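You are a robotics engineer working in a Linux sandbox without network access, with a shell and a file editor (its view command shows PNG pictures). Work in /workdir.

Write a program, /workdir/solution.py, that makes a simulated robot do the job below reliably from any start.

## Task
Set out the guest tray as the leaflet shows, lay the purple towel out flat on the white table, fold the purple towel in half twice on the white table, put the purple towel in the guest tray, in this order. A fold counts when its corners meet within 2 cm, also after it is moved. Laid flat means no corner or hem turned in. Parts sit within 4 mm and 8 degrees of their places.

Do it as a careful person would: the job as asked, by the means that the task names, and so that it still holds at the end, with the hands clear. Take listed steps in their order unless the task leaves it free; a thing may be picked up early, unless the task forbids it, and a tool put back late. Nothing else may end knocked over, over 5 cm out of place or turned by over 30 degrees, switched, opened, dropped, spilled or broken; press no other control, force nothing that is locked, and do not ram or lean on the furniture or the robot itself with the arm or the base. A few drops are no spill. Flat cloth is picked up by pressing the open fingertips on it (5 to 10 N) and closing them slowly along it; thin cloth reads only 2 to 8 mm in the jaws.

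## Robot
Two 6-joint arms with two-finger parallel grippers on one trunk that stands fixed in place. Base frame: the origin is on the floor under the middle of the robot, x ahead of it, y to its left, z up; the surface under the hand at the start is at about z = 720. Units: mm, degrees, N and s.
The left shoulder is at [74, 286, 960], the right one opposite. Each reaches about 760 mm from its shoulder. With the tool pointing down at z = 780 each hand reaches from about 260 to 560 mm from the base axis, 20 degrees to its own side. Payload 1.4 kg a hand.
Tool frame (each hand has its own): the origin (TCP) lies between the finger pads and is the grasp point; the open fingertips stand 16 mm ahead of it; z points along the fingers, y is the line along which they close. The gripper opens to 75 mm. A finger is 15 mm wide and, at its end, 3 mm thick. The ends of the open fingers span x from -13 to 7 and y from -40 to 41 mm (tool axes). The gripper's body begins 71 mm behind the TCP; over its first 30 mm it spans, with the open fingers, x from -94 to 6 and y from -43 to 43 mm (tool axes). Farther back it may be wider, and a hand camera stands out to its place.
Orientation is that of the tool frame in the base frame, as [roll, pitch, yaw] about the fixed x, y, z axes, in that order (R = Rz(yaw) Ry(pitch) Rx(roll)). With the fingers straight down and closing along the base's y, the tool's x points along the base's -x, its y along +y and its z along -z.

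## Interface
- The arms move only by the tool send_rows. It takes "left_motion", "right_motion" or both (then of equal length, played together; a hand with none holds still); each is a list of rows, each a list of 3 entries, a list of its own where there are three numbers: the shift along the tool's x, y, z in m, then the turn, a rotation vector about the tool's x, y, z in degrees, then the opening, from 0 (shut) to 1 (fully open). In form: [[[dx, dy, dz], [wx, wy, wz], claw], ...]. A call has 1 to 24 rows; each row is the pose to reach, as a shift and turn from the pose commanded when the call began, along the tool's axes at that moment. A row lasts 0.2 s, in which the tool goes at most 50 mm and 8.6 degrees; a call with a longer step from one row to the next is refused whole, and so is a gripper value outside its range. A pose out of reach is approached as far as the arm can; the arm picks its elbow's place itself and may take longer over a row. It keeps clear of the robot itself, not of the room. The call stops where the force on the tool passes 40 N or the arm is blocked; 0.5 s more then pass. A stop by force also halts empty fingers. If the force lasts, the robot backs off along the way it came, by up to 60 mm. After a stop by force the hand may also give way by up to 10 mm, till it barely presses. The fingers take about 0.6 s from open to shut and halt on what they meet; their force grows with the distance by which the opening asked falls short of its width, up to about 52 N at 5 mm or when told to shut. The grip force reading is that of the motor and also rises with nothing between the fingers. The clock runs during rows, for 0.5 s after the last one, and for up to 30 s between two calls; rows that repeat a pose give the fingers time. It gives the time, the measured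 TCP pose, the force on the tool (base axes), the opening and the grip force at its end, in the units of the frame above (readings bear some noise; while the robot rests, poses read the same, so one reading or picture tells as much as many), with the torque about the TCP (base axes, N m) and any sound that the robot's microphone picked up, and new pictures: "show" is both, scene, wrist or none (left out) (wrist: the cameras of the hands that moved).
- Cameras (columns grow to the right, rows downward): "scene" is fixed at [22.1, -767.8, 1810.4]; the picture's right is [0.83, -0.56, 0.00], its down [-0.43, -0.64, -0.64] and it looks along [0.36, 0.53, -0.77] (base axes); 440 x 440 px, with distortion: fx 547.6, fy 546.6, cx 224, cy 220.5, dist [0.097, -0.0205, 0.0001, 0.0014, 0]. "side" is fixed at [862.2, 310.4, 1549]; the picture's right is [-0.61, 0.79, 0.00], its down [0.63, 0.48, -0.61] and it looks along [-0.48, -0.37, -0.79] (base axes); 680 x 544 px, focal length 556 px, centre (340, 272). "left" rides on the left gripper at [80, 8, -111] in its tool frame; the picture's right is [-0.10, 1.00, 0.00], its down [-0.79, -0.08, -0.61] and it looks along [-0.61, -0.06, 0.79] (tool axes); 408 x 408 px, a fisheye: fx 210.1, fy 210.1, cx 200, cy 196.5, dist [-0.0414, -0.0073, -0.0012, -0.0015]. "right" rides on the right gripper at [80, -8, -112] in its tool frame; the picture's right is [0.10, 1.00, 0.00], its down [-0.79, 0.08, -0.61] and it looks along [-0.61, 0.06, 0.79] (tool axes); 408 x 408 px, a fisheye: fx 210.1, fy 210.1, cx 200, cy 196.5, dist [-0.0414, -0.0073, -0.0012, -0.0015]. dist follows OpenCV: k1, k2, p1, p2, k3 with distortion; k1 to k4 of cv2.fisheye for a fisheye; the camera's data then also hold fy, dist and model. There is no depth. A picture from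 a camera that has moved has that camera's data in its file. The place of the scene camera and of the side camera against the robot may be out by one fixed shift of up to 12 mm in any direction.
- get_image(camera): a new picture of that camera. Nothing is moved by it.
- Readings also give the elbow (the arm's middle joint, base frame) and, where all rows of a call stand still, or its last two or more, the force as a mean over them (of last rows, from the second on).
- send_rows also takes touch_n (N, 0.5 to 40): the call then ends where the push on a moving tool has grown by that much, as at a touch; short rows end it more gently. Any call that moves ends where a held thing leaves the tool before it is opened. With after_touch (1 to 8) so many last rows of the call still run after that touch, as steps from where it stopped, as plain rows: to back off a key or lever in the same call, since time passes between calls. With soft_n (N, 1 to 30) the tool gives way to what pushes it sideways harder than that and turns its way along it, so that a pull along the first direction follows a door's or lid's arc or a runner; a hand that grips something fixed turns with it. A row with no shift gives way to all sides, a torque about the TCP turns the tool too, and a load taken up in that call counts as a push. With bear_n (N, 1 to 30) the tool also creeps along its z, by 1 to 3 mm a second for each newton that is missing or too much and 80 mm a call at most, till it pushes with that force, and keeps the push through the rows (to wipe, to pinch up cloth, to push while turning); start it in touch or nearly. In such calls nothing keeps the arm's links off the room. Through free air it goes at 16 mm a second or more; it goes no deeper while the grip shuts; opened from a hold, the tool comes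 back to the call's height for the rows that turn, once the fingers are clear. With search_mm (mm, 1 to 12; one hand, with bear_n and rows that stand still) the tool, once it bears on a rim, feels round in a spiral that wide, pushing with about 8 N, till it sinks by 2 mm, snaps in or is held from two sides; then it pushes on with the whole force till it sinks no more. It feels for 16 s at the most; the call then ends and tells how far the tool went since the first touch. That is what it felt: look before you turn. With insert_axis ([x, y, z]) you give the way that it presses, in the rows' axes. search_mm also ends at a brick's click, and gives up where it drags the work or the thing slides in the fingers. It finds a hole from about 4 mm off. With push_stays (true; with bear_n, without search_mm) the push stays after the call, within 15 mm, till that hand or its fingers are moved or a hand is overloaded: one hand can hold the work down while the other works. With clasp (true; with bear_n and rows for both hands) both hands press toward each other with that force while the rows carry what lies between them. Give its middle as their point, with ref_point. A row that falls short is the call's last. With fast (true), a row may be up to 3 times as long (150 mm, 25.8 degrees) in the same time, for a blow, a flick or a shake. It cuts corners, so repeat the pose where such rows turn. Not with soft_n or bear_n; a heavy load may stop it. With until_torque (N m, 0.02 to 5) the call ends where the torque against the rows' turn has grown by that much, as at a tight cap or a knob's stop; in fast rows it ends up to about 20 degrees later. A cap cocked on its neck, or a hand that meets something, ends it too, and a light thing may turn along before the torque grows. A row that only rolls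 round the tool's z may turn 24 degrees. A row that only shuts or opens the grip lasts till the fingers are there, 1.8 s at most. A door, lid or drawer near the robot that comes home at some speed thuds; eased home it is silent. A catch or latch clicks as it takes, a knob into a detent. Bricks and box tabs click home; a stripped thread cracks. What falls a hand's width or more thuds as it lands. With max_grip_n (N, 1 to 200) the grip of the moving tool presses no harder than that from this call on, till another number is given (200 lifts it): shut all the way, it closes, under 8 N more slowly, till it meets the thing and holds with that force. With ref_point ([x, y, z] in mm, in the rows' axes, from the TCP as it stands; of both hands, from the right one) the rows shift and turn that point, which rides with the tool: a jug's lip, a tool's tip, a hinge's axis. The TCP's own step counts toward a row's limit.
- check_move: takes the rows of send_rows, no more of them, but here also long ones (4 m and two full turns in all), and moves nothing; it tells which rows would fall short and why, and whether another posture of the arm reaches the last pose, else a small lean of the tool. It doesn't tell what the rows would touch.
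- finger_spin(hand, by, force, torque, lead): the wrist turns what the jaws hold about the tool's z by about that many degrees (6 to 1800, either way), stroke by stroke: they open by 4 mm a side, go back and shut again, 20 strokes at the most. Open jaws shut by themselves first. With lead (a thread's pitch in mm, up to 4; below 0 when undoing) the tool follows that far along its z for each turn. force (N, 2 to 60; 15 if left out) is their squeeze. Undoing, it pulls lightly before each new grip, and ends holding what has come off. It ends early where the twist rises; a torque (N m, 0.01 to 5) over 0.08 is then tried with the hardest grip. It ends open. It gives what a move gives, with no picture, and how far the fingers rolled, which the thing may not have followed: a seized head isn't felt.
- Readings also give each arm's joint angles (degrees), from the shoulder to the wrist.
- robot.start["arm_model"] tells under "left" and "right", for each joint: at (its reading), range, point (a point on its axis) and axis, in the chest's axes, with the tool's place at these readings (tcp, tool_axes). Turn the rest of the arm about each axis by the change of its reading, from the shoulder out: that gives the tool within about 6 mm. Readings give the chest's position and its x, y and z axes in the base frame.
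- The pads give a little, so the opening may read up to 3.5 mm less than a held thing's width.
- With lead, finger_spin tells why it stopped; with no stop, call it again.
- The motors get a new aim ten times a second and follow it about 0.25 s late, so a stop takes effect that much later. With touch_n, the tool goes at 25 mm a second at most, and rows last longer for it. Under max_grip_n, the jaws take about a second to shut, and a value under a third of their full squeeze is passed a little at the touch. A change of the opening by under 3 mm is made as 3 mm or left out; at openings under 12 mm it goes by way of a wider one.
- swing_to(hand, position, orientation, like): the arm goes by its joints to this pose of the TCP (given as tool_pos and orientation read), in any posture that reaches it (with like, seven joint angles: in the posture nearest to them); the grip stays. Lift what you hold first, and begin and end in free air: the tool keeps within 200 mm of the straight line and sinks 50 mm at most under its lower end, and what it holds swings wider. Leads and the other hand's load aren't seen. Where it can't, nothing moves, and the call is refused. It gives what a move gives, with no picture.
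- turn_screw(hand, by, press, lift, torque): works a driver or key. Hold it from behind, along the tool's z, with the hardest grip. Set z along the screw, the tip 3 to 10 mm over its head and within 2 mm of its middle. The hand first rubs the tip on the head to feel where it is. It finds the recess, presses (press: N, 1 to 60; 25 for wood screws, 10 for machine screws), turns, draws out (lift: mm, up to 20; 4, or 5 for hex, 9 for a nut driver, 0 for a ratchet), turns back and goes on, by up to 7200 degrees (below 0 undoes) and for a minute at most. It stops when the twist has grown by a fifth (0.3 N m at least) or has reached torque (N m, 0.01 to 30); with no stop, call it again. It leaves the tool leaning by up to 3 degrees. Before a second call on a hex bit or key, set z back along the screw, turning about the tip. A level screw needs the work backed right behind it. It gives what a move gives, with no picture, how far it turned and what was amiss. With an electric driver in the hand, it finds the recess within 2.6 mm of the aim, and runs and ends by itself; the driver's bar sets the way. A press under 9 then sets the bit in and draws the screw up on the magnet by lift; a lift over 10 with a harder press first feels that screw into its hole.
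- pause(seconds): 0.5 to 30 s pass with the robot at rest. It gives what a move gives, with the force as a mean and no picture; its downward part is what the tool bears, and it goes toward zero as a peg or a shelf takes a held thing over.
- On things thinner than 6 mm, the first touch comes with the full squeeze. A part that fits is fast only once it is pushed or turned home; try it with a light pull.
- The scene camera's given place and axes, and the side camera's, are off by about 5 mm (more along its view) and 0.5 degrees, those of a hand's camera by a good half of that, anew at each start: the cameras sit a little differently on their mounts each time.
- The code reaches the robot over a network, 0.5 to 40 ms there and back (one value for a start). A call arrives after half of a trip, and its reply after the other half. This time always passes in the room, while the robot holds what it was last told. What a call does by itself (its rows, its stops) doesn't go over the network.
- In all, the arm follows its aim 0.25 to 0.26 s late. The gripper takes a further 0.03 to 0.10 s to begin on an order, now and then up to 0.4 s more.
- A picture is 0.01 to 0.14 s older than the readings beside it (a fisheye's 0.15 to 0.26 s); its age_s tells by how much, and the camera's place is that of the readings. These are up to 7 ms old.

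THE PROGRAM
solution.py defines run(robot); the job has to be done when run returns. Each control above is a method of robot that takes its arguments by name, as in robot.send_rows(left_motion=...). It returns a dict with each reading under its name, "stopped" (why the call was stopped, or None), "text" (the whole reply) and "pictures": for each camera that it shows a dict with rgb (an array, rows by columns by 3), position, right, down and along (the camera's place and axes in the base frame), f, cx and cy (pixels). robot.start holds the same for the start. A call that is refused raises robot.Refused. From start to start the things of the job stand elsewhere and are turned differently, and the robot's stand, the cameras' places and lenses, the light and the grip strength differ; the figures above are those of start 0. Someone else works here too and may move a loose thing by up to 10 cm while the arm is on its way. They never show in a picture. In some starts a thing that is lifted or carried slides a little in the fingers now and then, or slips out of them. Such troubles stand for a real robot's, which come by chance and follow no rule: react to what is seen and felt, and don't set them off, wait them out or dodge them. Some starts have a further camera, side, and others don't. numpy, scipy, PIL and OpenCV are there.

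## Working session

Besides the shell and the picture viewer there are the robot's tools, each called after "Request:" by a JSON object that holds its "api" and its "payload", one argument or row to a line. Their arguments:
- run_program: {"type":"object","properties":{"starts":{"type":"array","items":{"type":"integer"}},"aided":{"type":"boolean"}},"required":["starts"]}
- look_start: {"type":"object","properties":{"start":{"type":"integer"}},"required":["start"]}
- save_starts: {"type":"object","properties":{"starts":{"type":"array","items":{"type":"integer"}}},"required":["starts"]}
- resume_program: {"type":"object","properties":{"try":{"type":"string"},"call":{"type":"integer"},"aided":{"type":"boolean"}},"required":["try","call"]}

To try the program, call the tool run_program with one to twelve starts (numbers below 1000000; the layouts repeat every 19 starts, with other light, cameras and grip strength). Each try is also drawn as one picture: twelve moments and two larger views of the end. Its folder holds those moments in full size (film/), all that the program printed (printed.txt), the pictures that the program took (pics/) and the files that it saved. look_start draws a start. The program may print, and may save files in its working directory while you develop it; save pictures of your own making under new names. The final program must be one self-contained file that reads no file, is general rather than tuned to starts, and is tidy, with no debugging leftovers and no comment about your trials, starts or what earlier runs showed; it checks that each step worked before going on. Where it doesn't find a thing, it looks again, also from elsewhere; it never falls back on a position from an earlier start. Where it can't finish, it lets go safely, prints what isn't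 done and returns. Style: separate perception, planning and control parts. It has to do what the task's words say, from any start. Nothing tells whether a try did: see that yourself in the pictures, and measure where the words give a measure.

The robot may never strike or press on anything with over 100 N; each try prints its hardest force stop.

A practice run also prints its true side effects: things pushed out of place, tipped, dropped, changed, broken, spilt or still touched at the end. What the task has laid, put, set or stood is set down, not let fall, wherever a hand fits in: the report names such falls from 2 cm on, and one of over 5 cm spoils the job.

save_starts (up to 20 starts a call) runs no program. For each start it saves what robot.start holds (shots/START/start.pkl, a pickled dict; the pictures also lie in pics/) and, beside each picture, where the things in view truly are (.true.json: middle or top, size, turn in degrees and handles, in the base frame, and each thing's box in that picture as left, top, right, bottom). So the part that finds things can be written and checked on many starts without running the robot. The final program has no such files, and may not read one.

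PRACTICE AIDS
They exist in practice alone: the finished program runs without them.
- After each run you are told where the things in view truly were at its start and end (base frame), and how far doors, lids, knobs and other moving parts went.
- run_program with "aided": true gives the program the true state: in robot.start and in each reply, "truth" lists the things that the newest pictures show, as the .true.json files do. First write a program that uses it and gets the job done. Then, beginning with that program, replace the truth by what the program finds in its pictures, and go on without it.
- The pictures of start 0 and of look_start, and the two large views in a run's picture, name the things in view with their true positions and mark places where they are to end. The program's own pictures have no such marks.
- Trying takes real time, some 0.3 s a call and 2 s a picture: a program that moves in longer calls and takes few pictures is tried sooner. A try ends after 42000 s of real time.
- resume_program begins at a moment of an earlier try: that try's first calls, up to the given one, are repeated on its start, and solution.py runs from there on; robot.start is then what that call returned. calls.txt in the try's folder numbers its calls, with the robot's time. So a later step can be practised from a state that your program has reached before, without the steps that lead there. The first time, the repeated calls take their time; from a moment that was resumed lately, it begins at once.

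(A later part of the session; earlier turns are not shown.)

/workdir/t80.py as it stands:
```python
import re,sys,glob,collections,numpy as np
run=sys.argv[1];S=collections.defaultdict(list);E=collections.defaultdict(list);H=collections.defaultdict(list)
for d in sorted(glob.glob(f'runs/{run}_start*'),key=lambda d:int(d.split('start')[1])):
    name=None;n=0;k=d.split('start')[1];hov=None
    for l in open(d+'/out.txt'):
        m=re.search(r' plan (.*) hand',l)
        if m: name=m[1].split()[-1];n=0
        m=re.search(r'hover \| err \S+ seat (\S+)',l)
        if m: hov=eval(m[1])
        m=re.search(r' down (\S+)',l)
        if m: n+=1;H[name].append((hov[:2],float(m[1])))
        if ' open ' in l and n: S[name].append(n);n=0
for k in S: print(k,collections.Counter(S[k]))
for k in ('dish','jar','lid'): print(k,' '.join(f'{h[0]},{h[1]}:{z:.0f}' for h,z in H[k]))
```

```bash
cd /workdir && cat src/l_parts.py
```

```text
# =============================================================================
# The job: setting out the tray
# =============================================================================

GRIP_FORCE = 20.0
FEATHER_PRESS = 0.5
SLIDE_MARGIN = 25.0
MOST_TROUBLES = 12
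MOST_MOVES = 26
# Hand poses from which to look: x and y from the board's middle, z and yaw.
OVER_BOARD = ((10, -180, 955, 0), (0, -170, 945, -80), (20, -40, 945, 0), (90, -150, 940, -20), (0, -290, 955, -30),
              (10, 120, 945, 30), (-40, -60, 930, -70))
OVER_SEATS = ((20, -20, 935, 0), (20, -50, 925, -70), (70, -10, 925, 20)) + OVER_BOARD
# Shifts from the seen middle of a seat with which a part is tried in it.
SEAT_TRIES = [vec(0, 0, 0)] * 2 + [at_height(direction(137.5 * k) * (0.8 + 0.15 * k), 0) for k in range(9)]


class TrayWork:
    """The right hand sets the parts on their seats in the leaflet's order.

    `placed` are the parts that were seen to sit there, `load` is the one in the fingers, and `held` its pose there.
    `failed` are the hand's poses in grasps that did not work, `doubted` the parts that had to be set again.
    """

    def __init__(self, body, scene):
        self.scene, self.arm = scene, body.right
        self.parts, self.placed, self.failed, self.doubted = leaflet_parts(), [], [], []
        self.load = self.held = None

    @property
    def loose(self):
        return [part for part in self.parts if part not in self.placed]

    def set_out(self):
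        moves = 0
        for _ in range(MOST_TROUBLES):
            try:
                self.survey(OVER_BOARD if self.loose else OVER_SEATS)
                if not self.loose:
                    break
                while self.loose and moves < MOST_MOVES:
                    moves += 1
                    self.move_part(self.loose[0])
            except Trouble as trouble:
                print(f"Trying again: {trouble}.")
                trace("TROUBLE", trouble)  #dev
                self.let_go()
        if self.loose:
            raise Trouble("these aren't in their places: " + ", ".join(part.name for part in self.loose))

    # Looking

    def sight(self):
        sight = PartSight(self.scene.look(self.arm), self.scene, self.parts)
        for part in self.placed:
            part.pose = self.seat_of(part)
        return sight

    def seat_of(self, part):
        return self.scene.tray @ Pose(part.seat)

    def on_seat(self, part, pose, aside, rise):
        """Whether a part at this pose is no more than so far beside its seat and above it."""
        off, middle = self.seat_of(part).inverse() @ pose, UP * part.shape.height / 2
        shift = off.outward(middle) - middle
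        trace("  seat", part.name, shift * 10, round(tilt_of(off), 1), round(wrap(off.yaw, 180)))  #dev
        return norm(shift[:2]) < aside and shift[2] < rise and (part.shape.round or abs(wrap(off.yaw, 180)) < 1.5 * aside)

    def survey(self, viewpoints):
        """Finds the parts anew, from as many viewpoints as that takes. What bears a placed part is in its place too."""
        bases = [part.base for part in self.placed]
        missing, sights = sorted((part for part in self.parts if part not in bases), key=lambda part: part.hue is None), []
        for x, y, z, yaw in viewpoints:
            self.travel(in_reach(self.arm.model, self.scene.board.outward((x, y, z)), yaw), opening=0)
            sights.append(self.sight())
            for part in list(missing) if len(sights) > 1 else ():
                pose = locate(part, sights[-3:], 30.0 if part in self.placed else 12.0)
                if pose is not None:
                    missing.remove(part)
                    part.pose = pose
                    if part in self.placed and not self.on_seat(part, pose, 9.0, 9.0):
                        self.placed.remove(part)
            if not missing or (len(sights) > 3 and all(part in self.placed for part in missing)):
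                return
        raise Trouble("these aren't found: " + ", ".join(part.name for part in missing))

    def watch(self, wanted):
        """Keeps up with the loose parts; tells how far the wanted one is from where it was thought to be."""
        sight, before = self.sight(), wanted.pose
        for part in self.loose:
            seen = sight.near(part, part.pose)
            if not seen.sure and seen.in_sight > 60:
                trace("  lost", part.name, seen.agreeing, seen.in_sight)  #dev
                seen = next((found for found in sight.standing(part) if found.sure and sight.vacant(part, found.pose)), seen)
            if seen.sure:
                part.pose = seen.pose
            elif part is wanted:
                raise Trouble(f"the {part.name} isn't where it was")
        trace("  watch", wanted.name, (wanted.pose.p - before.p) * 10, part=wanted)  #dev
        return norm(before.step_to(wanted.pose) * vec(1, 1, 1, 0.5, 0.5, 0.5))

    def see_load(self):
        """Sees how the fingers have their load; gives how far the arm's model has it from where the picture does."""
        seen = self.sight()
        found = seen.in_fingers(self.load, self.held)
        if found.sure:
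            self.held = seen.view.hand.inverse() @ found.pose
        self.load.pose = seen.view.hand @ self.held
        bias = (self.arm.pose @ self.held).p - self.load.pose.p
        trace("  load", found.agreeing, found.in_sight, self.held.p * 10, "bias", bias * 10, part=self.load)  #dev
        return bias

    # Moving

    def heed(self, ended, goal):
        """Makes sure that a move has got to its goal, or as good as there."""
        if ended and "left the tool" in ended and self.load:
            name, self.load = self.load.name, None
            raise Trouble(f"the {name} has slipped out of the fingers")
        if ended and not ("out of reach" in ended and norm(self.arm.pose.p - goal.p) < 10):
            raise Trouble(f"a move of the right hand ended early ({ended})")

    def go(self, *waypoints, **options):
        self.heed(self.arm.move(*waypoints, **options), waypoints[-1])

    def ease_to(self, goal, **options):
        self.heed(self.arm.ease_to(goal, **options), goal)

    def way_to(self, goal, opening=0.0):
        """Poses that lead there over all that is in the way."""
        points = hand_points(max(self.arm.width, opening))
        if self.load:
            points = np.vstack([points, self.held.outward(part_points(self.load.shape))])
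        around = Surroundings(self.scene, [part for part in self.parts if part is not self.load])
        return around.way_over(self.arm.model, points, self.arm.pose, goal, SLIDE_MARGIN)

    def travel(self, goal, opening=None):
        self.go(*self.way_to(goal, opening or 0.0), opening=opening, stride=30, dwell=2)

    def reaches(self, hand):
        return self.arm.can_reach(*self.way_to(hand.shifted(UP * 60)), hand.shifted(vec(-5, 0, -3)))

    # Handling a part

    def around(self, part):
        return Surroundings(self.scene, others_of(part, self.parts))

    def plan(self, part):
        """The grasp that takes the part to its seat, or else to a free spot where it can be taken better."""
        around, doubtful = self.around(part), []
        for k, target in enumerate([self.seat_of(part)] + around.free_spots(part)):
            for grasp in plan_grasps(part, target, self.arm.model, around, crosswise=k > 0)[:30]:
                hand = part.pose @ grasp.grip
                if all(norm(hand.step_to(other)) > 12 for other in self.failed) and self.reaches(hand):
                    trace("plan", part.name, "hand", round(swing_of(self.arm.model, hand)), round(lean_of(hand)), grasp.opening, "to", target.p, len(doubtful))  #dev
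                    return grasp
                doubtful.append(grasp)
        if not doubtful:
            raise Trouble(f"the fingers have no room at the {part.name}")
        trace("plan doubtful", part.name)  #dev
        return doubtful[len(self.failed) % min(len(doubtful), 3)]

    def move_part(self, part):
        grasp = self.approach(part)
        self.take(part, grasp)
        self.failed.pop()
        self.go(self.arm.pose.shifted(UP * 25), stride=10)
        if norm(grasp.target.p - self.seat_of(part).p) > 20:
            self.set_aside(grasp.target)
        else:
            self.insert(part)
            self.check_seat(part)

    def approach(self, part):
        """Brings the open fingers just over the part, wherever it is by then."""
        for _ in range(4):
            grasp = self.plan(part)
            self.failed.append(part.pose @ grasp.grip)
            top = part.pose.outward(part_points(part.shape))[:, 2].max()
            self.travel(at_level(part.pose @ grasp.grip, max(top + 45, 835)), opening=grasp.opening)
            if self.watch(part) < 8:
                self.go(at_level(part.pose @ grasp.grip, top + FINGERTIP + 8), stride=20, dwell=2)
                if self.watch(part) < 6:
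                    return grasp
            self.failed.pop()
        raise Trouble(f"the {part.name} doesn't stay in one place")

    def take(self, part, grasp):
        arm, goal = self.arm, part.pose @ grasp.grip
        arm.settle(at_level(goal, arm.pose.p[2]), tries=2)
        if arm.move(goal, touch_n=7.0) and arm.pose.p[2] > goal.p[2] + 4:
            raise Trouble(f"the fingers met something at the {part.name}")
        arm.settle(goal, tries=2)
        arm.jaws(0, max_grip_n=GRIP_FORCE)
        if not -3.5 < arm.width - grasp.width < 2.5:
            raise Trouble(f"the {part.name} isn't in the fingers")
        self.load, self.held = part, Pose(-goal.inward(arm.pose.p) * vec(1, 0, 1)) @ grasp.grip.inverse()
        trace("shut", arm.width, goal.inward(arm.pose.p) * 10, part=part)  #dev

    def over(self, target, height):
        """The hand's pose that has the load so high over the target, turned about its axis as it is now."""
        spin = (target.inverse() @ self.load.pose).yaw
        spin = spin if self.load.shape.round else 180.0 * round(spin / 180)
        return (target @ on_floor((0, 0), spin) @ self.held.inverse()).shifted(UP * height)

    def bring(self, target, height):
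        """Takes the load to so high over the target."""
        choices = [pose @ self.held.inverse() for _, pose in spins(self.load, target, self.held, self.arm.model, self.around(self.load))]
        choices = choices or [self.over(target, 0.0)]
        self.travel(next((hand for hand in choices if self.reaches(hand)), choices[0]).shifted(UP * height))
        self.see_load()

    def sink(self, target, height, **options):
        """Lowers the load toward this height over the target, with no more than a light push; gives the height reached."""
        goal = self.over(target, height)
        ended = self.arm.move(goal, dwell=2, press=FEATHER_PRESS, touch_n=14.0, **options)
        if ended and "as much as was asked" not in ended:
            self.heed(ended, goal)
        reached = (self.arm.pose @ self.held).p - target.p
        trace("down", reached[2], reached[:2] * 10, self.arm.force)  #dev
        return reached[2]

    def set_aside(self, spot):
        self.bring(spot, SLIDE_MARGIN)
        self.sink(spot, -6.0, stride=5)
        self.release()

    def insert(self, part):
        """Lowers the part into its seat. Where it stays on the rim, it is lifted and tried again."""
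        rim = part.depth
        self.bring(self.seat_of(part), rim + SLIDE_MARGIN)
        self.ease_to(self.over(self.seat_of(part), max(rim + 5, 15)), tries=1)
        for shift in SEAT_TRIES:
            shift = shift + self.see_load()
            seat = self.seat_of(part).shifted(shift)
            self.ease_to(self.over(seat, rim + 3))
            self.arm.picture(), trace("hover", part=part)  #dev
            if self.sink(seat, rim - 8, stride=4) < max(rim - 4, rim / 2):
                self.sink(seat, -3.0, stride=5)
                return self.release()
            self.go(self.over(seat, max(rim + 6, 15)), dwell=2, press=0)
        raise Trouble(f"the {part.name} doesn't go into its place")

    def release(self):
        arm, part = self.arm, self.load
        part.pose, self.load = arm.pose @ self.held, None
        arm.jaws(min(arm.width + 14.5, FULL_OPENING))
        trace("open", arm.width, part=part)  #dev
        self.go(arm.stand.shifted(UP * 48), stride=12, dwell=2, press=0)

    def check_seat(self, part):
        """A shallow seat, or a doubt, takes a second look from another side."""
        sights, rise = [self.sight()], part.depth / 2 - 1.5 + self.doubted.count(part)
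        seen = fit_part(sights, part, part.pose, RESTING, (8, 5, 3, 2, 2))
        if part.depth < 8 or not (seen.sure and self.on_seat(part, seen.pose, 4.0, rise)):
            yaw = 5.0 if abs(swing_of(self.arm.model, self.arm.pose)) > 40 else -80.0
            self.travel(in_reach(self.arm.model, (max(part.pose.p[0], 300), part.pose.p[1], 880), yaw))
            seen = fit_part(sights + [self.sight()], part, part.pose, RESTING, (8, 5, 3, 2, 2))
        trace("check", seen.agreeing, seen.in_sight, part=part)  #dev
        if seen.sure and not self.on_seat(part, seen.pose, 4.0 + self.doubted.count(part), rise):
            part.pose = seen.pose
            self.doubted.append(part)
            raise Trouble(f"the {part.name} doesn't sit in its place")
        self.placed.append(part)

    def let_go(self):
        """Sets down what is still in the fingers, on the board if it can, and takes the hand up."""
        arm = self.arm
        if self.load and arm.width > self.load.shape.grip_width / 2:
            try:
                self.set_aside(self.around(self.load).free_spots(self.load)[0])
            except Trouble:
                if self.load:
                    arm.move(at_level(arm.pose, TABLE), touch_n=5.0)
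        self.load = None
        arm.jaws(min(arm.width + 12, FULL_OPENING))
        arm.move(at_level(arm.pose, max(arm.pose.p[2], 860)), stride=15, press=0)
```

```bash
cd /workdir && cat src/i0_part_plan.py src/b_shapes_parts.py
```

```text
# =============================================================================
# Planning: the parts
# =============================================================================

MOST_LEAN = 62.0


def hand_points(opening):
    """Points over the fingers, the gripper's body and its camera, in the tool frame."""
    points = []
    for z in np.arange(FINGERTIP, -66.0, -6.0):
        back = min(np.interp(-z, -FINGER_Z, FINGER_BACK_X), -12.0)
        thick = max(np.interp(-z, -FINGER_Z, FINGER_OUTER_Y), 3.0)
        points += [(x, side * (opening / 2 + y), z) for x in np.linspace(back, FINGER_FRONT_X - 2, 3 + int(-back / 14))
                   for y in (0, thick) for side in (1, -1)]
    points += [(x, y, -71) for x in np.linspace(-94, 10, 8) for y in np.linspace(-50, 50, 7)]
    points += [(x, y, -94) for x in np.linspace(30, 105, 6) for y in np.linspace(-30, 30, 5)]
    points += [(x, y, -160) for x in (-94, -40, 20, 105) for y in (-50, 0, 50)]
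    return np.array(points, float)


def part_points(shape):
    return np.vstack([shape.contour(z, step=30.0) for z in np.linspace(0, shape.height, 4)])


def clear_of_trunk(hand):
    """How far the gripper keeps in front of the robot's trunk, with room to turn."""
    points = hand.outward([(x, y, z) for x in (-94, 105) for y in (-42, 42) for z in (-90, -200)])
    return np.maximum(points[:, 0] - 178, np.abs(points[:, 1]) - 470).min()


def clear_of_pedestal(hand):
    """How far the gripper keeps off the block that the trunk stands on."""
    x, y, z = hand.outward([(x, y, z) for x in (-76, 8) for y in (-59, 59) for z in (-71, -110)]
                           + [(x, 0, z) for x in (50, 85) for z in (-105, -140)] + [(0, -40, 10), (0, 40, 10)]).T
    return np.max([x - 170, np.abs(y) - 470, z - 875], axis=0).min()


def swing_of(model, hand):
    """The hand's yaw, counted through the middle of the range of its wrist."""
    outward = heading(hand.p - model.base)
    return outward + wrap(heading(hand.R[:, 1]) - 90 - outward)


def way_between(model, start, goal):
    """Poses from start to goal that turn the hand the way that its wrist can, and keep it clear of the trunk."""
    swing = swing_of(model, goal) - swing_of(model, start)
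    unswung = Pose(goal.p, turn(UP * -swing) @ goal.R)
    count = 1 + int(max(abs(swing) / 20, norm(start.step_to(unswung)[3:]) / 20, norm(goal.p - start.p) / 60))
    poses = [start.blend(unswung, k / count).nudged(np.r_[0, 0, 0, UP * swing * k / count]) for k in range(1, count)]
    return [pose.shifted(vec(max(-clear_of_trunk(pose), 0), 0, 0)) for pose in poses] + [goal]


class Surroundings:
    """What the right hand and its load have to keep clear of."""

    def __init__(self, scene, parts):
        self.board = scene.board
        self.things = standing_solids(scene.tray, parts)
        self.solids = self.things + [
            (scene.board.shifted(UP * (TABLE - 100)), Solid(BOARD_HALF + 500, 0.0, 100.0)),
            (scene.board.shifted(UP * TABLE), Solid(BOARD_HALF, 0.0, BOARD - TABLE)),
            (scene.tray.shifted(UP * BOARD), Solid(TRAY_HALF, 0.0, TRAY_FLOOR - BOARD))]
        self.solids += [(scene.tray @ on_floor(ring, z=TRAY_FLOOR), Solid((radius, radius), radius, 14.0))
                        for ring, radius in [(ring, 19.4) for ring in BOTTLE_RINGS] + [(JAR_RING, 28.2)]]

    def distance(self, points):
        return min(solid.distance(pose.inward(points)).min() for pose, solid in self.solids)

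    def gap(self, points):
        """The least distance of these points from the things, and from the leaflet that leans behind the board."""
        x, _, z = self.board.inward(points).T
        return min((BOARD_HALF[0] + 15 + 0.5 * np.maximum(z - TABLE, 70) - x).min(), self.distance(points))

    def way_over(self, model, points, start, goal, margin):
        """Poses that take these points on the hand up, across at the least height that clears all, and down."""
        way = [at_level(pose, 0.0) for pose in [start] + way_between(model, start, goal)]
        swept = np.vstack([a.blend(b, share).outward(points) for a, b in zip(way, way[1:]) for share in np.linspace(0, 1, 6)])
        z = min(start.p[2], goal.p[2])
        while z < 930 and self.distance(swept + UP * z) < margin:
            z += 5
        across = [at_level(pose, z) for pose in way]
        return [at_level(start, max(z, start.p[2]))] + across[1:-1] + [at_level(goal, max(z, goal.p[2])), goal]

    def free_spots(self, part):
        """Poses on the board where a part can be set aside: upright, or else lying as it does now."""
        def crowding(spot):
            room = min(solid.distance(pose.inward(spot.p + UP * 12)) for pose, solid in self.things)
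            return abs(spot.p[0] - 380) / 20 - min(room, 65.0)

        spots = [self.board @ on_floor((x, y), z=BOARD) for x in range(-90, 130, 20) for y in range(-200, -110, 20)]
        spots.sort(key=crowding)
        lying = [spots[0] @ on_floor((0, 0), yaw, part.shape.half[0]) @ Pose(vec(-part.shape.height / 2, 0, 0), turn([0, 90, 0]))
                 for yaw in (180, 90, -90, 0)]
        return spots[:6:2] + (lying if tilt_of(part.pose) > 40 else [])


@dataclass
class Grasp:
    """How the hand takes a part, in the part's frame, how wide it is there, with which opening, and where the part is to be set."""

    grip: Pose
    width: float
    opening: float
    target: Pose


def handling_cost(model, hand, gap):
    """What speaks against a pose of the hand that leaves this gap; infinite if it is ruled out."""
    if gap < 1.5 or clear_of_pedestal(hand) < -10 or lean_of(hand) > MOST_LEAN:
        return math.inf
    room = min(model.room(hand), model.room(hand.shifted(UP * 80)))
    if room < 3:
        return math.inf
    askew = abs(swing_of(model, hand) - heading(hand.p - model.base))
    return 60 / (gap + 0.5) + 25 / room + askew / 60 + lean_of(hand) / 8 + max(8 - clear_of_pedestal(hand), 0) / 2


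def spins(part, target, held, model, others):
    """(cost, pose) of the ways to turn a part that is held like this when it is set on the target, the best first."""
    points, choices = hand_points(release_opening(part)), []
    for spin in np.arange(0.0, 360.0, 15.0 if part.shape.round else 180.0):
        pose = target @ on_floor((0, 0), spin)
        hand = pose @ held.inverse()
        if abs(hand.R[2, 1]) < 0.25:
            choices.append((handling_cost(model, hand, min(others.gap(hand.outward(points)), 14.0)), pose))
    return sorted((choice for choice in choices if choice[0] < math.inf), key=lambda choice: choice[0])


def release_opening(part):
    return min(part.shape.grip_width + 13.0, FULL_OPENING)


def grips(part, crosswise):
    """(grip, width) of the ways to take a part; with `crosswise` also those that won't do at its seat."""
    shape, tilt = part.shape, tilt_of(part.pose)
    leans = (0, 8, -8, 16, -16, 24, -24, 32) if tilt < 12 else (0, 15, -15, 30, -30, 45, -45, 60, -60, 75, -75, 90, -90, 105, -105)
    holds = [(0, 0)] if tilt < 40 else [(0, 0), (0, 9), (-16, 9), (14, 9)]
    for lean in leans:
        for up, back in holds:
            for yaw in np.arange(0.0, 360.0, 15.0) if shape.round else (90.0, -90.0):
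                for end in (0.0, 180.0) if shape is DISH else (0.0,):
                    grip = Pose(shape.grip + UP * up, hand_axes(yaw, lean)) @ Pose(UP * -back)
                    yield on_floor((0, 0), end) @ grip, shape.grip_width
        if crosswise and shape is SOAP:
            yield from [(Pose(shape.grip, hand_axes(yaw, lean)), 2 * shape.half[1]) for yaw in (0.0, 180.0)]


def plan_grasps(part, target, model, others, crosswise):
    """The grasps that leave room both where the part is and at the target, the roomiest first."""
    shape, choices, at_target = part.shape, [], {}
    for grip, width in grips(part, crosswise):
        hand = part.pose @ grip
        kind = tuple(np.round(np.r_[grip.R[2], grip.p[2]], 2)) if shape.round else len(at_target)
        if abs(hand.R[2, 1]) > 0.2 or lean_of(hand) > MOST_LEAN or at_target.get(kind) == []:
            continue
        openings = [opening + width - shape.grip_width for opening in shape.openings]
        gaps = [min(others.gap(hand.outward(hand_points(opening))), (opening - width) / 2) for opening in openings]
        cost = handling_cost(model, hand, max(gaps))
        if cost < math.inf and kind not in at_target:
            at_target[kind] = spins(part, target, grip.inverse(), model, others)
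        if cost < math.inf and at_target[kind]:
            choices.append((cost + at_target[kind][0][0], Grasp(grip, width, openings[int(np.argmax(gaps))], target)))
    return [grasp for _, grasp in sorted(choices, key=lambda choice: choice[0])]
@dataclass(frozen=True)
class Solid:
    """A box with rounded upright edges, or a cylinder, in a frame in the middle of its foot."""

    half: tuple
    rounding: float
    height: float

    @property
    def round(self):
        return self.rounding == self.half[0]

    def contour(self, z, inset=0.0, step=10.0):
        """Points all round at this height, so far inside the outer face."""
        angles = np.radians(np.arange(step / 2, 360.0, step))
        ways = np.c_[np.cos(angles), np.sin(angles)]
        flat = ways * max(self.rounding - inset, 0) + np.sign(ways) * (np.array(self.half) - max(self.rounding, inset))
        return np.c_[flat, np.full(len(flat), z)]

    def distance(self, points):
        """How far these points are outside of it."""
        flat = np.abs(points[..., :2]) - (np.array(self.half) - self.rounding)
        aside = np.linalg.norm(np.maximum(flat, 0), axis=-1) + np.minimum(flat.max(axis=-1), 0) - self.rounding
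        beyond = np.abs(points[..., 2] - self.height / 2) - self.height / 2
        return np.hypot(np.maximum(aside, 0), np.maximum(beyond, 0)) + np.minimum(np.maximum(aside, beyond), 0)


@dataclass(frozen=True)
class Shape(Solid):
    """A kind of part: its convex pieces as (paint, (height, inset) of their contours), and how it is held."""

    pieces: tuple
    grip: tuple
    grip_width: float
    openings: tuple


BOTTLE = Shape((15.5, 15.5), 15.5, 85.0,
               (("colour", ((0, 0.5), (2, 0), (18.5, 0))), ("white", ((18.5, 0), (49, 0))),
                ("colour", ((49, 0), (59, 0), (66, 1.3), (70, 5))), ("white", ((70, 5), (85, 5)))),
               (0.0, 0.0, 46.0), 31.0, (60.0, 46.0))
DISH = Shape((39.7, 27.5), 9.0, 16.0, (("white", ((15.9, 0), (16, 0))), ("white", ((0, 2), (2, 1), (15.9, 0)))),
             (37.5, 0.0, 22.0), 4.0, (26.0, 16.0))
SOAP = Shape((31.2, 18.6), 6.7, 23.0, (("colour", ((0, 4.5), (1.3, 1.3), (4.5, 0), (18.5, 0), (21.7, 1.3), (23, 4.5))),),
             (0.0, 0.0, 30.5), 62.0, (75.0, 69.0))
JAR = Shape((24.2, 24.2), 24.2, 56.5, (("pads", ((3, 5.2), (43, 5.2))), ("glass", ((0, 0), (56.5, 0)))),
            (0.0, 0.0, 43.0), 48.0, (72.0, 62.0))
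LID = Shape((24.5, 24.5), 24.5, 18.0, (("colour", ((6, 0), (17, 0), (18, 1))),), (0.0, 0.0, 21.0), 49.0, (72.0, 62.0))


@dataclass(eq=False)
class Part:
    """A part with its seat in the tray's frame, and its pose where it was last seen.

    `depth` is how far it sinks below the rim of its seat, `hue_range` how far its colour may be from `hue`,
    and its least saturation. `base` is the part that it is set on, if any.
    """

    name: str
    shape: Shape
    seat: np.ndarray
    depth: float
    hue: float = None
    hue_range: tuple = None
    base: "Part" = None
    pose: Pose = None


def others_of(part, parts):
    """All but this part, the one that it is set on, and the one that is set on it."""
    return [other for other in parts if part not in (other, other.base) and other is not part.base]


def leaflet_parts():
    """The parts in the order in which the leaflet has them set out."""
    rings = [at_height(ring, TRAY_FLOOR) for ring in BOTTLE_RINGS]
    dish = Part("soap dish", DISH, at_height(DISH_FRAME, TRAY_FLOOR), 5.0)
    jar = Part("jar", JAR, at_height(JAR_RING, TRAY_FLOOR), 12.0)
    return [Part("shampoo bottle", BOTTLE, rings[0], 14.0, 106, (20, 0.28)),
            Part("conditioner bottle", BOTTLE, rings[1], 14.0, 218, (24, 0.28)),
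            Part("body wash bottle", BOTTLE, rings[2], 14.0, 20, (8, 0.42)),
            Part("lotion bottle", BOTTLE, rings[3], 14.0, 343, (22, 0.2)),
            dish, Part("soap", SOAP, dish.seat + UP * 5, 11.0, 52, (8, 0.35), dish),
            jar, Part("lid", LID, jar.seat + UP * 49.5, 6.5, 35, (8, 0.22), jar)]
```

```bash
cd /workdir && cat src/e_parts.py src/j_control.py
```

```text
# =============================================================================
# Perception: the parts
# =============================================================================

STANDING = vec(12.0, 12.0, 0.05, 0.05, 0.05, 12.0)
RESTING = vec(8.0, 8.0, 4.0, 8.0, 8.0, 12.0)
IN_FINGERS = vec(4.0, 0.4, 3.0, 0.5, 3.0, 0.5)


def standing_solids(tray, parts):
    """(pose, solid) of the tray's walls and of those parts whose place is known."""
    x, y = TRAY_HALF - TRAY_WALL / 2
    walls = [((0, at), (TRAY_HALF[0], TRAY_WALL / 2)) for at in (-y, DIVIDER_Y, y)]
    walls += [((at, 0), (TRAY_WALL / 2, TRAY_HALF[1])) for at in (-x, x)]
    return ([(tray @ on_floor(middle, z=BOARD), Solid(half, 0.0, TRAY_TOP - BOARD)) for middle, half in walls]
            + [(part.pose, part.shape) for part in parts if part.pose is not None])


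def tilt_of(pose):
    return math.degrees(math.acos(np.clip(pose.R[2, 2], -1, 1)))


def silhouette(shape, eye, spacing, sunk=0.0):
    """Points on the outlines of a shape's pieces as they are seen from `eye`, their directions, and their paints.

    What is lower than `sunk` is hidden by the rim of a seat.
    """
    along = unit(UP * shape.height / 2 - eye)
    right = unit(np.cross(along, [0.3, 0.9, 0.1]))
    axes = np.array([right, np.cross(along, right), along]).T

    def flat(points):
        local = (points - eye) @ axes
        return local[:, :2] / np.maximum(local[:, 2:], 5.0)

    outline, in_front = [], []
    for paint, contours in sorted(shape.pieces, key=lambda piece: abs(np.mean(piece[1], axis=0)[0] - eye[2])):
        corners = np.vstack([shape.contour(max(z, sunk), inset) for z, inset in contours])
        corners = corners[cv2.convexHull(flat(corners).astype(np.float32), returnPoints=False)[:, 0]]
        sides = np.roll(corners, -1, axis=0) - corners
        hull = flat(corners)
        hull_sides = np.roll(hull, -1, axis=0) - hull
        lengths = np.linalg.norm(hull_sides, axis=1) + 1e-12
        marks = np.arange(0.0, lengths.sum(), spacing)
        index = np.searchsorted(np.cumsum(lengths), marks, side="right")
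        points = corners[index] + sides[index] * (1 - (np.cumsum(lengths)[index] - marks) / lengths[index])[:, None]
        shown = np.ones(len(points), bool)
        for normals, offsets in in_front if paint != "glass" else ():
            shown &= (flat(points) @ normals.T - offsets).max(axis=1) > spacing / 2
        normals = np.c_[hull_sides[:, 1], -hull_sides[:, 0]] / lengths[:, None]
        if paint != "glass":
            in_front.append((normals, np.sum(normals * hull, axis=1)))
        outline += [(point, unit(side), paint) for point, side in zip(points[shown], sides[index][shown])]
    return [np.array(column) for column in zip(*outline)]


@dataclass
class Sighting:
    """A part's pose in a picture, with the number of outline points that bear it out and of those in sight."""

    pose: Pose
    agreeing: int
    in_sight: int
    usual_share: float

    @property
    def merit(self):
        return self.agreeing - self.usual_share * self.in_sight

    @property
    def sure(self):
        return self.agreeing > 22 and self.merit > 0


def fit_part(sights, part, pose, spread, reaches, frame=None):
    """The pose near the given one that the pictures show; `spread` is how far it may be off, in that frame."""
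    frame = frame or Pose(pose.outward(UP * part.shape.height / 2))
    local = frame.inverse() @ pose

    def pose_at(values):
        return frame @ Pose().nudged(values) @ local

    def edges_at(values):
        traces, normals, in_sight, rates = zip(*[sight.edges(part, pose_at, values) for sight in sights])
        cuts = np.cumsum([len(own) for own in normals])[:-1]
        return (lambda v: np.vstack([pixels_at(v) for pixels_at in traces]), np.vstack(normals), np.concatenate(in_sight),
                lambda spots: np.vstack([rate(own) for rate, own in zip(rates, np.split(spots, cuts))]))

    fit = fit_edges(edges_at, spread, reaches)
    return Sighting(pose_at(fit.values), fit.agreeing, fit.in_sight, {JAR: 0.27, BOTTLE: 0.38}.get(part.shape, 0.5))


class PartSight:
    """Finds parts in one picture, by laying their outlines on the edges of their paints."""

    def __init__(self, view, scene, parts):
        self.view, self.scene, self.parts = view, scene, parts
        self.pale = ((view.saturation < np.interp(view.value, (70, 130), (0.09, 0.17))) & (view.value > 62)).astype(np.float32)
        whiteness = view.rgb.min(axis=2)
        milkiness = 0.4 * cv2.GaussianBlur(whiteness, (0, 0), 0.8) - 250 * view.saturation
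        anything = np.ones_like(self.pale)
        self.paints = {"white": (whiteness, self.pale, 1 - self.pale), "pads": (milkiness, self.pale, anything),
                       "glass": (milkiness, (view.saturation > 0.07).astype(np.float32), anything)}

    def paint(self, paint, part):
        """How much of a paint each pixel has, which pixels are of it, and which may be next to it."""
        name = part.name if paint == "colour" else paint
        if name not in self.paints:
            mask = self.view.coloured(part.hue, *part.hue_range)
            self.paints[name] = self.view.rgb @ np.cos(np.radians(part.hue - vec(0, 120, 240))).astype(np.float32), mask, 1 - mask
        return self.paints[name]

    def blocked(self, points, part):
        """Which of these points lie behind another part or a wall of the tray."""
        ways = self.view.camera.p - points
        rays = points[:, None] + ways[:, None] / np.linalg.norm(ways, axis=1)[:, None, None] * np.arange(3.0, 130, 7)[:, None]
        solids = standing_solids(self.scene.tray, [other for other in self.parts if other is not part])
        return np.any([solid.distance(pose.inward(rays)).min(axis=1) < 1.0 for pose, solid in solids], axis=0)

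    def edges(self, part, pose_at, values):
        """The part's outline at pose_at(values), as fit_edges wants it."""
        view, now = self.view, pose_at(values)
        off_seat = self.scene.tray.inward(now.p) - part.seat
        sunk = part.depth - max(off_seat[2], 0) - 1 if norm(off_seat[:2]) < 8 and part.base is None else 0.0
        points, ways, painted = silhouette(part.shape, now.inward(view.camera.p), 2.0 / view.focal[0], sunk)
        pixels = view.project(now.outward(points))
        normals = outward_normals(pixels, view.project(now.outward(points + 0.3 * ways)))
        in_sight = view.shows(pixels) & view.shows(pixels + 2 * normals) & ~self.blocked(now.outward(points), part)

        def rate(spots):
            rating = np.zeros(spots.shape[:2])
            for paint in set(painted):
                amount, mask, beside = self.paint(paint, part)
                own = painted == paint
                at, out = spots[own], normals[own, None]
                inside, outside = sample(amount, at - 2.2 * out), sample(amount, at + 2.2 * out)
                apart = (sample(beside, at + 2.2 * out) > 0.5) | (outside < 0.72 * inside)
                step = sample(amount, at - 0.9 * out) - sample(amount, at + 0.9 * out)
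                rating[own] = (step - 5) * (sample(mask, at - 2.2 * out) > 0.5) * apart
            return rating

        return lambda v: view.project(pose_at(v).outward(points)), normals, in_sight, rate

    def fit(self, part, pose, spread, reaches, frame=None):
        return fit_part([self], part, pose, spread, reaches, frame)

    def candidates(self, part, z, count):
        """Places at this height where the picture shows a spot of the part's paint and size."""
        view, cell = self.view, 3.0
        flat = np.stack(np.meshgrid(np.arange(-240.0, 215, cell), np.arange(-350.0, 260, cell), indexing="ij"), axis=-1)
        grid = self.scene.board.outward(np.dstack([flat, np.full(flat.shape[:2], z)]))
        pixels = view.project(grid)
        evidence = sample(self.pale if part.hue is None else self.paint("colour", part)[1], pixels) * view.shows(pixels)
        if part.hue is None:
            evidence *= np.all(np.abs(self.scene.board.inward(view.on_plane(pixels, BOARD))[..., :2]) < BOARD_HALF - 4, axis=-1)
        elif part.shape is LID:
            evidence *= np.any(np.abs(self.scene.tray.inward(view.on_plane(pixels, TRAY_TOP - 8))[..., :2]) > TRAY_HALF + 8, axis=-1)
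        blur = min(part.shape.half) / cell * 0.55
        spots = cv2.GaussianBlur(evidence, (0, 0), blur) - 0.5 * cv2.GaussianBlur(evidence, (0, 0), 2.5 * blur)
        peaks = np.argwhere((spots == ndimage.maximum_filter(spots, 9)) & (spots > 0.12))
        return [grid[i, j] for i, j in sorted(peaks, key=lambda peak: -spots[tuple(peak)])[:count]]

    def floor_at(self, place):
        in_tray = np.all(np.abs(self.scene.tray.inward(place)[:2]) < TRAY_HALF)
        return TRAY_FLOOR if in_tray else BOARD if np.all(np.abs(self.scene.board.inward(place)[:2]) < BOARD_HALF) else TABLE

    def standing(self, part):
        """Sightings of a part that stands upright anywhere, the best first."""
        shape = part.shape
        yaws = (0.0,) if shape.round else np.arange(0.0, 180.0, 22.5)
        sightings = [self.fit(part, on_floor(place, yaw, self.floor_at(place)), STANDING, (10, 7, 5, 3, 2))
                     for place in self.candidates(part, BOARD + 0.7 * shape.height, 4) for yaw in yaws]
        return sorted(sightings, key=lambda sighting: -sighting.merit)

    def toppled(self, part):
        """Sightings of a part that lies or leans anywhere, the best first."""
        shape = part.shape
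        tilts = (0.0, 15.0) if shape.height < 50 else (30.0, 60.0, 88.0)
        sightings = []
        for place in self.candidates(part, TRAY_TOP, 2):
            for axes in [turn([0, 0, yaw]) @ turn([0, tilt, 0]) for tilt in tilts for yaw in range(0, 360, 30)]:
                middle = place + unit(self.view.camera.p - place) * 25 * max(axes[2, 2] - 0.3, 0) * (shape.height > 50)
                sightings.append(self.fit(part, Pose(middle - axes[:, 2] * 0.65 * shape.height, axes), 2 * RESTING, (12, 8, 5)))
        sightings = sorted(sightings, key=lambda sighting: -sighting.merit)[:8]
        sightings = [self.fit(part, sighting.pose, 2 * RESTING, (7, 5, 3, 2, 2)) for sighting in sightings]
        return sorted(sightings, key=lambda sighting: -sighting.merit)

    def freedom(self, pose):
        on_level = tilt_of(pose) < 1 and abs(pose.p[2] - self.floor_at(pose.p)) < 1
        return STANDING if on_level else RESTING

    def near(self, part, pose):
        """The part at this pose, or near there."""
        return self.fit(part, pose, self.freedom(pose), (8, 5, 3, 2, 2))

    def vacant(self, part, pose):
        """Whether no other part is known to be there."""
        middle = pose.outward(UP * part.shape.height / 2)
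        return all(other.shape.distance(other.pose.inward(middle)) > 6 for other in others_of(part, self.parts) if other.pose)

    def as_before(self, part):
        return [] if part.pose is None else [self.near(part, part.pose)]

    def in_fingers(self, part, held):
        """The part as the fingers have it, given how they had it before; it may have slid."""
        hand = self.view.hand
        slides = [vec(0, 0, 0), UP * -7, UP * -14, UP * -22]
        sightings = [self.fit(part, (hand @ held).shifted(slide), IN_FINGERS, (7, 5, 3, 2, 2), hand) for slide in slides]
        return max(sightings, key=lambda sighting: sighting.merit * (1.1 if sighting is sightings[0] else 1))


def locate(part, sights, least_if_moved):
    """The pose of a part that several pictures together bear out best; None if they bear out none."""
    most, best = 12.0, None
    for search in (PartSight.as_before, PartSight.standing, PartSight.toppled):
        for found in [found for sight in sights for found in search(sight, part)[:2] if found.sure and sight.vacant(part, found.pose)]:
            seen = fit_part(sights, part, found.pose, sights[0].freedom(found.pose), (5, 3, 2, 2))
            if seen.merit > most:
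                most, best = seen.merit, seen.pose
        trace("  locate", part.name, search.__name__, round(most), best and best.p)  #dev
        if best is not None and (most > 24 or part.shape is not BOTTLE):
            break
        most = max(most, least_if_moved)
    return best


# =============================================================================
# Control: moving the true hands through the world
# =============================================================================

MOST_ROWS = 24
JOINT_STEP = vec(7.5, 7.5, 7.5, 7.5, 7.5, 10.0)


class Trouble(Exception):
    """A step did not work."""


def in_steps(starts, waypoints, stride, swing, least=1):
    """Poses for one row each, taking several hands together in straight lines through their waypoints."""
    rows = []
    for goals in waypoints:
        steps = [start.step_to(goal) for start, goal in zip(starts, goals)]
        count = max(least, *[math.ceil(max(norm(step[:3]) / stride, norm(step[3:]) / swing)) for step in steps])
        rows += [[start.blend(goal, (k + 1) / count) for start, goal in zip(starts, goals)] for k in range(count)]
        starts = goals
    return rows


@dataclass
class Aim:
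    """What an arm is told: the pose as its motors read it, the opening, and how hard the fingertips press down.

    `wish` is the true pose that this is meant to bring about, `slack` the side of its friction that each joint
    is on, and `spare` what else its aim needs to be ahead of it.
    """

    pose: Pose
    opening: float
    press: float = 0.0
    wish: Pose = None
    slack: np.ndarray = 0.0
    spare: np.ndarray = 0.0
    rows: int = 1


class Body:
    """The robot's controls, with its latest readings."""

    def __init__(self, robot):
        self.robot = robot
        self.left, self.right = Arm(self, "left"), Arm(self, "right")
        self.take(robot.start)

    def take(self, readings):
        self.readings = readings
        for arm in (self.left, self.right):
            arm.joints = arm.model.joints_of(readings, arm.side)
            arm.width = float(readings[arm.side + "_gripper_width"])
            arm.force = np.array(readings[arm.side + "_force"], float)

    def send(self, aims, **options):
        """Sends {arm: [aim for each row]}; gives why the call ended early, or None."""
        motions = {arm.side + "_motion": arm.rows_for(own) for arm, own in aims.items()}
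        self.take(self.robot.send_rows(**motions, **options))
        ended = self.readings["stopped"] or next((key for key in self.readings if "out of reach" in key), None)
        for arm, own in aims.items():
            arm.aim = own[-1]
            if ended:
                arm.aim = Aim(read_pose(self.readings, arm.side), own[-1].opening)
        return ended

    def move(self, goals, stride=35.0, swing=7.0, rows=1, dwell=0, opening=None, press=None, **options):
        """Takes {arm: [waypoints]} together in straight lines, in at least so many rows, while the opening and
        the press change evenly to the given ones. Gives why that ended early, or None."""
        arms = list(goals)
        count = max(len(own) for own in goals.values())
        waypoints = [[own[min(k, len(own) - 1)] for own in goals.values()] for k in range(count)]
        starts = [arm.stand for arm in arms]
        path = in_steps(starts, waypoints, stride, swing)
        if len(path) < rows:
            path = [[start.blend(goal, (k + 1) / rows) for start, goal in zip(starts, waypoints[-1])] for k in range(rows)]
        ramp = np.r_[np.arange(1, len(path) + 1) / len(path), np.ones(dwell)]
        path += [path[-1]] * dwell
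        wishes = {}
        for k, arm in enumerate(arms):
            openings = arm.aim.opening + (0 if opening is None else opening - arm.aim.opening) * ramp
            presses = arm.aim.press + (0 if press is None else press - arm.aim.press) * ramp
            wishes[arm] = list(zip([poses[k] for poses in path], openings, presses))
        done, ended = 0, None
        while done < len(path) and not ended:
            aims = {arm: [arm.aim] for arm in arms}
            for together in zip(*[arm.aims_for(wishes[arm][done:done + MOST_ROWS]) for arm in arms]):
                parts = in_steps([own[-1].pose for own in aims.values()], [[aim.pose for aim in together]], 48.0, 8.4,
                                 min(max(aim.rows for aim in together), 8))
                if len(aims[arms[0]]) + len(parts) > MOST_ROWS + 1:
                    break
                for k, (own, aim) in enumerate(zip(aims.values(), together)):
                    own += [replace(aim, pose=poses[k]) for poses in parts]
                done += 1
            ended = self.send({arm: own[1:] for arm, own in aims.items()}, **options)
        return ended

    def settle(self, goals, tolerance=1.0, tries=3, **options):
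        """Takes out what the soft joints leave of the way to {arm: pose}."""
        for _ in range(tries):
            off = {arm: [goal] for arm, goal in goals.items() if norm((arm.pose.p - goal.p) * vec(1, 1, 0.5)) > tolerance}
            if off:
                self.move(off, dwell=1, **options)

    def shift(self, arms, shift, **options):
        return self.move({arm: [arm.stand.shifted(shift)] for arm in arms}, **options)

    def jaws(self, arms, opening, **options):
        """Takes the fingers there with the hands at rest."""
        return self.send({arm: [replace(arm.aim, opening=opening)] for arm in arms}, **options)

    def pause(self, seconds):
        self.take(self.robot.pause(seconds=seconds))


class Arm:
    """One arm, spoken to in poses of its true hand in the world."""

    def __init__(self, body, side):
        start = body.robot.start
        self.body, self.side = body, side
        self.model = ArmModel(start, side)
        self.given_mount = read_pose(start, side).inverse() @ camera_pose(start["pictures"][side])
        self.mount = self.given_mount
        self.mount_errors, self.whites = [], []
        self.joints = self.width = self.force = None
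        self.aim = Aim(read_pose(start, side), FULL_OPENING)

    @property
    def pose(self):
        return self.model.true_chain(self.joints)[0]

    @property
    def tip(self):
        return self.pose.outward(UP * FINGERTIP)

    @property
    def stand(self):
        """Where the next move starts. Pressed fingertips stick, so their place tells little about the aim."""
        return self.aim.wish if self.aim.press else self.pose

    def aims_for(self, wishes):
        """Aims that take the true hand from where it is through these (pose, opening, press).

        Each joint keeps the lead that its aim has over it in free air. The lead is changed by what
        friction takes where the joint turns back, and by what the joint gives under the press.
        """
        model, joints, slack, spare = self.model, self.joints, self.aim.slack, self.aim.spare
        if self.aim.press:
            joints = self._joints_for(self.aim.wish, joints)
        else:
            told = model.solve(self.aim.pose, joints, model.chain)
            spare = 0.0 if told is None else told - joints - model.lead(joints, slack, 0.0)
        aims = []
        for pose, opening, press in wishes:
            before, joints = joints, self._joints_for(pose, joints)
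            slack = np.clip(slack + (joints - before) / 0.15, -1, 1)
            told = model.chain(joints + spare + model.lead(joints, slack, press))[0]
            rows = int(np.max(np.abs(joints - before) / JOINT_STEP) + 0.9) or 1
            aims.append(Aim(told, opening, press, pose, slack, spare, rows))
        return aims

    def _joints_for(self, pose, near):
        """Where the arm is too short for the pose, the hand leans outward till it gets there."""
        outward = direction(heading(pose.p - self.model.base))
        for lean in range(0, 50, 2):
            joints = self.model.solve(Pose(pose.p, turn(vec(outward[1], -outward[0], 0) * lean) @ pose.R), near)
            if joints is not None and self.model.to_stops(joints)[2:4].min() > 1.0:
                return joints
        raise Trouble(f"the {self.side} hand can't reach {np.round(pose.p)}")

    def move(self, *waypoints, **options):
        return self.body.move({self: waypoints}, **options)

    def shift(self, shift, **options):
        return self.move(self.stand.shifted(shift), **options)

    def settle(self, goal, **options):
        self.body.settle({self: goal}, **options)

    def jaws(self, opening, **options):
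        return self.body.jaws([self], opening, **options)

    def ease_to(self, goal, tries=4):
        """Comes to a pose finely: each joint arrives the way that it will go on turning when the hand sinks."""
        for _ in range(tries):
            joints = self._joints_for(goal, self.joints)
            higher = self._joints_for(goal.shifted(UP * 3), joints)
            run_up = self.model.true_chain(higher + np.where(higher - joints > 0.01, 0.4, -0.4))[0]
            ended = self.move(run_up, run_up, goal, stride=12, dwell=2)
            trace("  ease", goal.step_to(self.pose) * 10)  #dev
            if ended or norm((self.pose.p - goal.p)[:2]) < 0.6:
                break
        return ended

    def can_reach(self, *waypoints):
        """Whether the robot would let the hand go through these poses to the last one."""
        aims = self.aims_for([(pose, self.aim.opening, 0.0) for pose in waypoints[-MOST_ROWS:]])
        reply = self.body.robot.check_move(**{self.side + "_motion": self.rows_for(aims)})
        "short" in reply["text"] and trace("  reach", reply["text"][26:150])  #dev
        return not any("would fall short" in key for key in reply)

    def rows_for(self, aims):
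        steps = [self.aim.pose.inverse() @ aim.pose for aim in aims]
        return [[(step.p / 1000).tolist(), turn_vector(step.R).tolist(), float(np.clip(aim.opening / FULL_OPENING, 0, 1))]
                for step, aim in zip(steps, aims)]

    def learn_touch(self, z):
        """The fingertips stand on something of this height."""
        before = self.pose
        self.model.learn_height(self.joints, vec(-6 * np.sign(before.R[2, 0]), 0, FINGERTIP), z)
        self.aim.wish = self.pose @ before.inverse() @ self.stand

    def picture(self):
        picture = self.body.robot.get_image(camera=self.side)["pictures"][self.side]
        return View(picture, self.pose @ self.mount, self.mount, self.width, self.whites)

    def learn_mount(self, view):
        errors = measure_mount(view, self.given_mount)
        if errors is not None:
            self.mount_errors.append(errors)
            self.mount = view.mount = self.given_mount.nudged(np.median(self.mount_errors, axis=0))
```

```bash
cd /workdir && cat exp/e26.py; python t80.py 030; for s in 8 14 18; do echo == $s; grep -n "dish" runs/030_start$s/out.txt | grep -v "locate\|reach" | cut -c1-170 | head -50; done
```

```text
MOST_TROUBLES=8
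def fake_parts(rec,w,scene):
    def true(p):
        t=rec.truth[NAMES[p.name]];return on_floor(t['centre'],t['yaw']+90,t['foot_top_z'][0])
    for p in w.parts: p.pose=true(p)
    globals()['locate']=lambda p,*s:p.pose
    globals()['fit_part']=lambda s,p,pose,*a:Sighting(pose,100,100,.5)
    w.on_seat=lambda *a:True
    R=w.arm;jaws=R.jaws;take=w.take
    def t(p,g):
        def j(o,**k): jaws(g.width);R.width=g.width
        R.jaws=j;take(p,g);R.jaws=jaws
    w.take=t
def drops(rec,w,which):
    """lets these parts fall once, somewhere on their way"""
    rng=np.random.default_rng(START);travel=w.travel;todo=[w.parts[k] for k in which]
    def t(goal,opening=None):
        if w.load in todo:
            todo.remove(w.load);rows=in_steps([w.arm.pose],[[p] for p in w.way_to(goal)],30,7);n=rng.integers(1,len(rows)+1)
            way=[r[0] for r in rows[:n]];w.go(*way[:-3]) if len(way)>3 else None
            w.arm.aim.opening=min(w.arm.width+20,75);w.arm.move(*way[-3:],dwell=2);name,w.load=w.load.name,None;w.arm.picture()
            raise Trouble(f'DROPPED {name} at {n}/{len(rows)}')
        travel(goal,opening)
    w.travel=t;survey=w.survey
    def s(v):
        try: survey(v)
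        finally:
            for p in w.loose:
                q=rec.truth[NAMES[p.name]]
                if q['tilt']>2 or p.pose is None or norm(p.pose.outward(UP*p.shape.height/2)-q['centre'])>5: rec.mark('FOUND',p.name,q['centre'],'tilt',q['tilt'],p.pose and (p.pose.outward(UP*p.shape.height/2)-q['centre'],round(tilt_of(p.pose))))
    w.survey=s
def experiment(robot):
    rec,body,scene,L,R=begin(robot,('right',))
    w=TrayWork(body,scene)
    if rec.fake: fake_parts(rec,w,scene)
    else: keep_tags(rec,scene);drops(rec,w,[START%4,(START+2)%4,4+(START//2)%4])
    w.set_out();rec.mark('DONE')
== 8
122:#147 t=226 w=858 plan soap dish hand -88 0 16.0 to [291,-276,734] 0
123:#149 t=231 w=874   watch soap dish [2,-4,0] | err [0,-1,0] seat [34,-97,-6] tilt 0
124:#151 t=233 w=882   watch soap dish [-3,6,0] | err [0,0,0] seat [34,-97,-6] tilt 0
126:#159 t=241 w=918 TROUBLE DROPPED soap dish at 3/11
139:#166 t=252 w=957 plan soap dish hand -87 0 16.0 to [291,-276,734] 0
140:#168 t=256 w=967   watch soap dish [6,-3,0] | err [1,-1,0] seat [34,-97,-6] tilt 0
141:#170 t=258 w=973   watch soap dish [-1,8,0] | err [0,0,0] seat [34,-97,-6] tilt 0
152:#188 t=281 w=1082   seat soap dish [-2,0,17] 6.5 0
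153:#188 t=281 w=1082 TROUBLE the soap dish doesn't sit in its place
166:#194 t=290 w=1117 FOUND soap dish [291.0, -275.0, 744.0] tilt 5 (array([-0.1, -1.8,  2.4]), 3)
167:#195 t=290 w=1121 plan soap dish hand -90 3 26.0 to [291,-276,734] 0
168:#197 t=295 w=1133   watch soap dish [-3,13,-28] | err [0,-1,-1] seat [0,1,0] tilt 5
169:#199 t=296 w=1139   watch soap dish [1,0,-2] | err [0,-1,-1] seat [0,1,0] tilt 5
188:#227 t=331 w=1302   seat soap dish [-20,-1,17] 4.4 0
216:#256 t=372 w=1432   seat soap dish [-50,6,0] 0.0 -1
== 14
131:#161 t=241 w=1071 plan soap dish hand -88 0 26.0 to [291,-276,734] 0
132:#164 t=249 w=1103   watch soap dish [-1,-6,0] | err [0,-1,0] seat [34,-97,-6] tilt 0
133:#166 t=251 w=1112   watch soap dish [3,5,0] | err [0,0,0] seat [34,-97,-6] tilt 0
159:#203 t=297 w=1369   seat soap dish [12,6,25] 6.7 0
160:#203 t=297 w=1369 TROUBLE the soap dish doesn't sit in its place
174:#209 t=306 w=1396 FOUND soap dish [292.0, -275.0, 744.0] tilt 5 (array([-0.3, -1.5,  3.4]), 3)
175:#210 t=306 w=1400 plan soap dish hand -90 3 26.0 to [291,-276,734] 0
176:#212 t=311 w=1411   watch soap dish [-3,15,-39] | err [0,0,0] seat [1,1,0] tilt 5
177:#214 t=312 w=1416   watch soap dish [3,-3,-3] | err [0,-1,-1] seat [1,1,0] tilt 5
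191:#236 t=341 w=1521   seat soap dish [-39,-7,22] 3.5 0
192:#236 t=341 w=1521 TROUBLE the soap dish doesn't sit in its place
205:#242 t=351 w=1546 FOUND soap dish [287.0, -276.0, 745.0] tilt 4 (array([-0.1, -1.8,  3.3]), 3)
206:#243 t=351 w=1549 plan soap dish hand -91 3 26.0 to [291,-276,734] 0
207:#245 t=355 w=1557   watch soap dish [-1,15,-38] | err [0,-1,0] seat [-4,0,0] tilt 4
208:#247 t=356 w=1561   watch soap dish [6,-5,-6] | err [1,-1,-1] seat [-4,0,0] tilt 4
229:#279 t=396 w=1687   seat soap dish [-35,12,46] 0.7 0
230:#279 t=396 w=1687 TROUBLE the soap dish doesn't sit in its place
243:#286 t=406 w=1715 plan soap dish hand -90 2 26.0 to [291,-276,734] 0
244:#288 t=410 w=1723   watch soap dish [-1,20,-43] | err [0,0,0] seat [-3,2,5] tilt 0
245:#290 t=412 w=1728   watch soap dish [2,-5,-8] | err [1,-1,-1] seat [-3,2,5] tilt 0
265:#318 t=446 w=1868   seat soap dish [7,11,28] 6.5 0
== 18
137:#176 t=261 w=1103 plan soap dish hand -88 0 26.0 to [291,-176,734] 0
139:#179 t=270 w=1133   watch soap dish [3,-2,0] | err [3,-1,0] seat [35,-97,-6] tilt 0
140:#181 t=272 w=1141   watch soap dish [-1,6,0] | err [3,0,0] seat [35,-97,-6] tilt 0
154:#202 t=300 w=1289   seat soap dish [-13,1,18] 3.4 0
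155:#202 t=300 w=1289 TROUBLE the soap dish doesn't sit in its place
168:#208 t=310 w=1323 FOUND soap dish [287.0, -174.0, 744.0] tilt 4 (array([ 2.6, -2.6,  2.4]), 3)
169:#209 t=310 w=1328 plan soap dish hand -90 3 26.0 to [291,-176,734] 0
170:#211 t=314 w=1338   watch soap dish [-3,7,-29] | err [2,-2,-1] seat [-3,2,0] tilt 4
171:#213 t=316 w=1345   watch soap dish [7,1,2] | err [3,-2,0] seat [-3,2,0] tilt 4
182:#232 t=341 w=1453   seat soap dish [-3,2,17] 3.6 0
199:#252 t=366 w=1523   seat soap dish [-10,16,0] 0.0 -1Traceback (most recent call last):
  File "/workdir/t80.py", line 11, in <module>
    if m: n+=1;H[name].append((hov[:2],float(m[1])))
                               ~~~^^^^
TypeError: 'NoneType' object is not subscriptable
```

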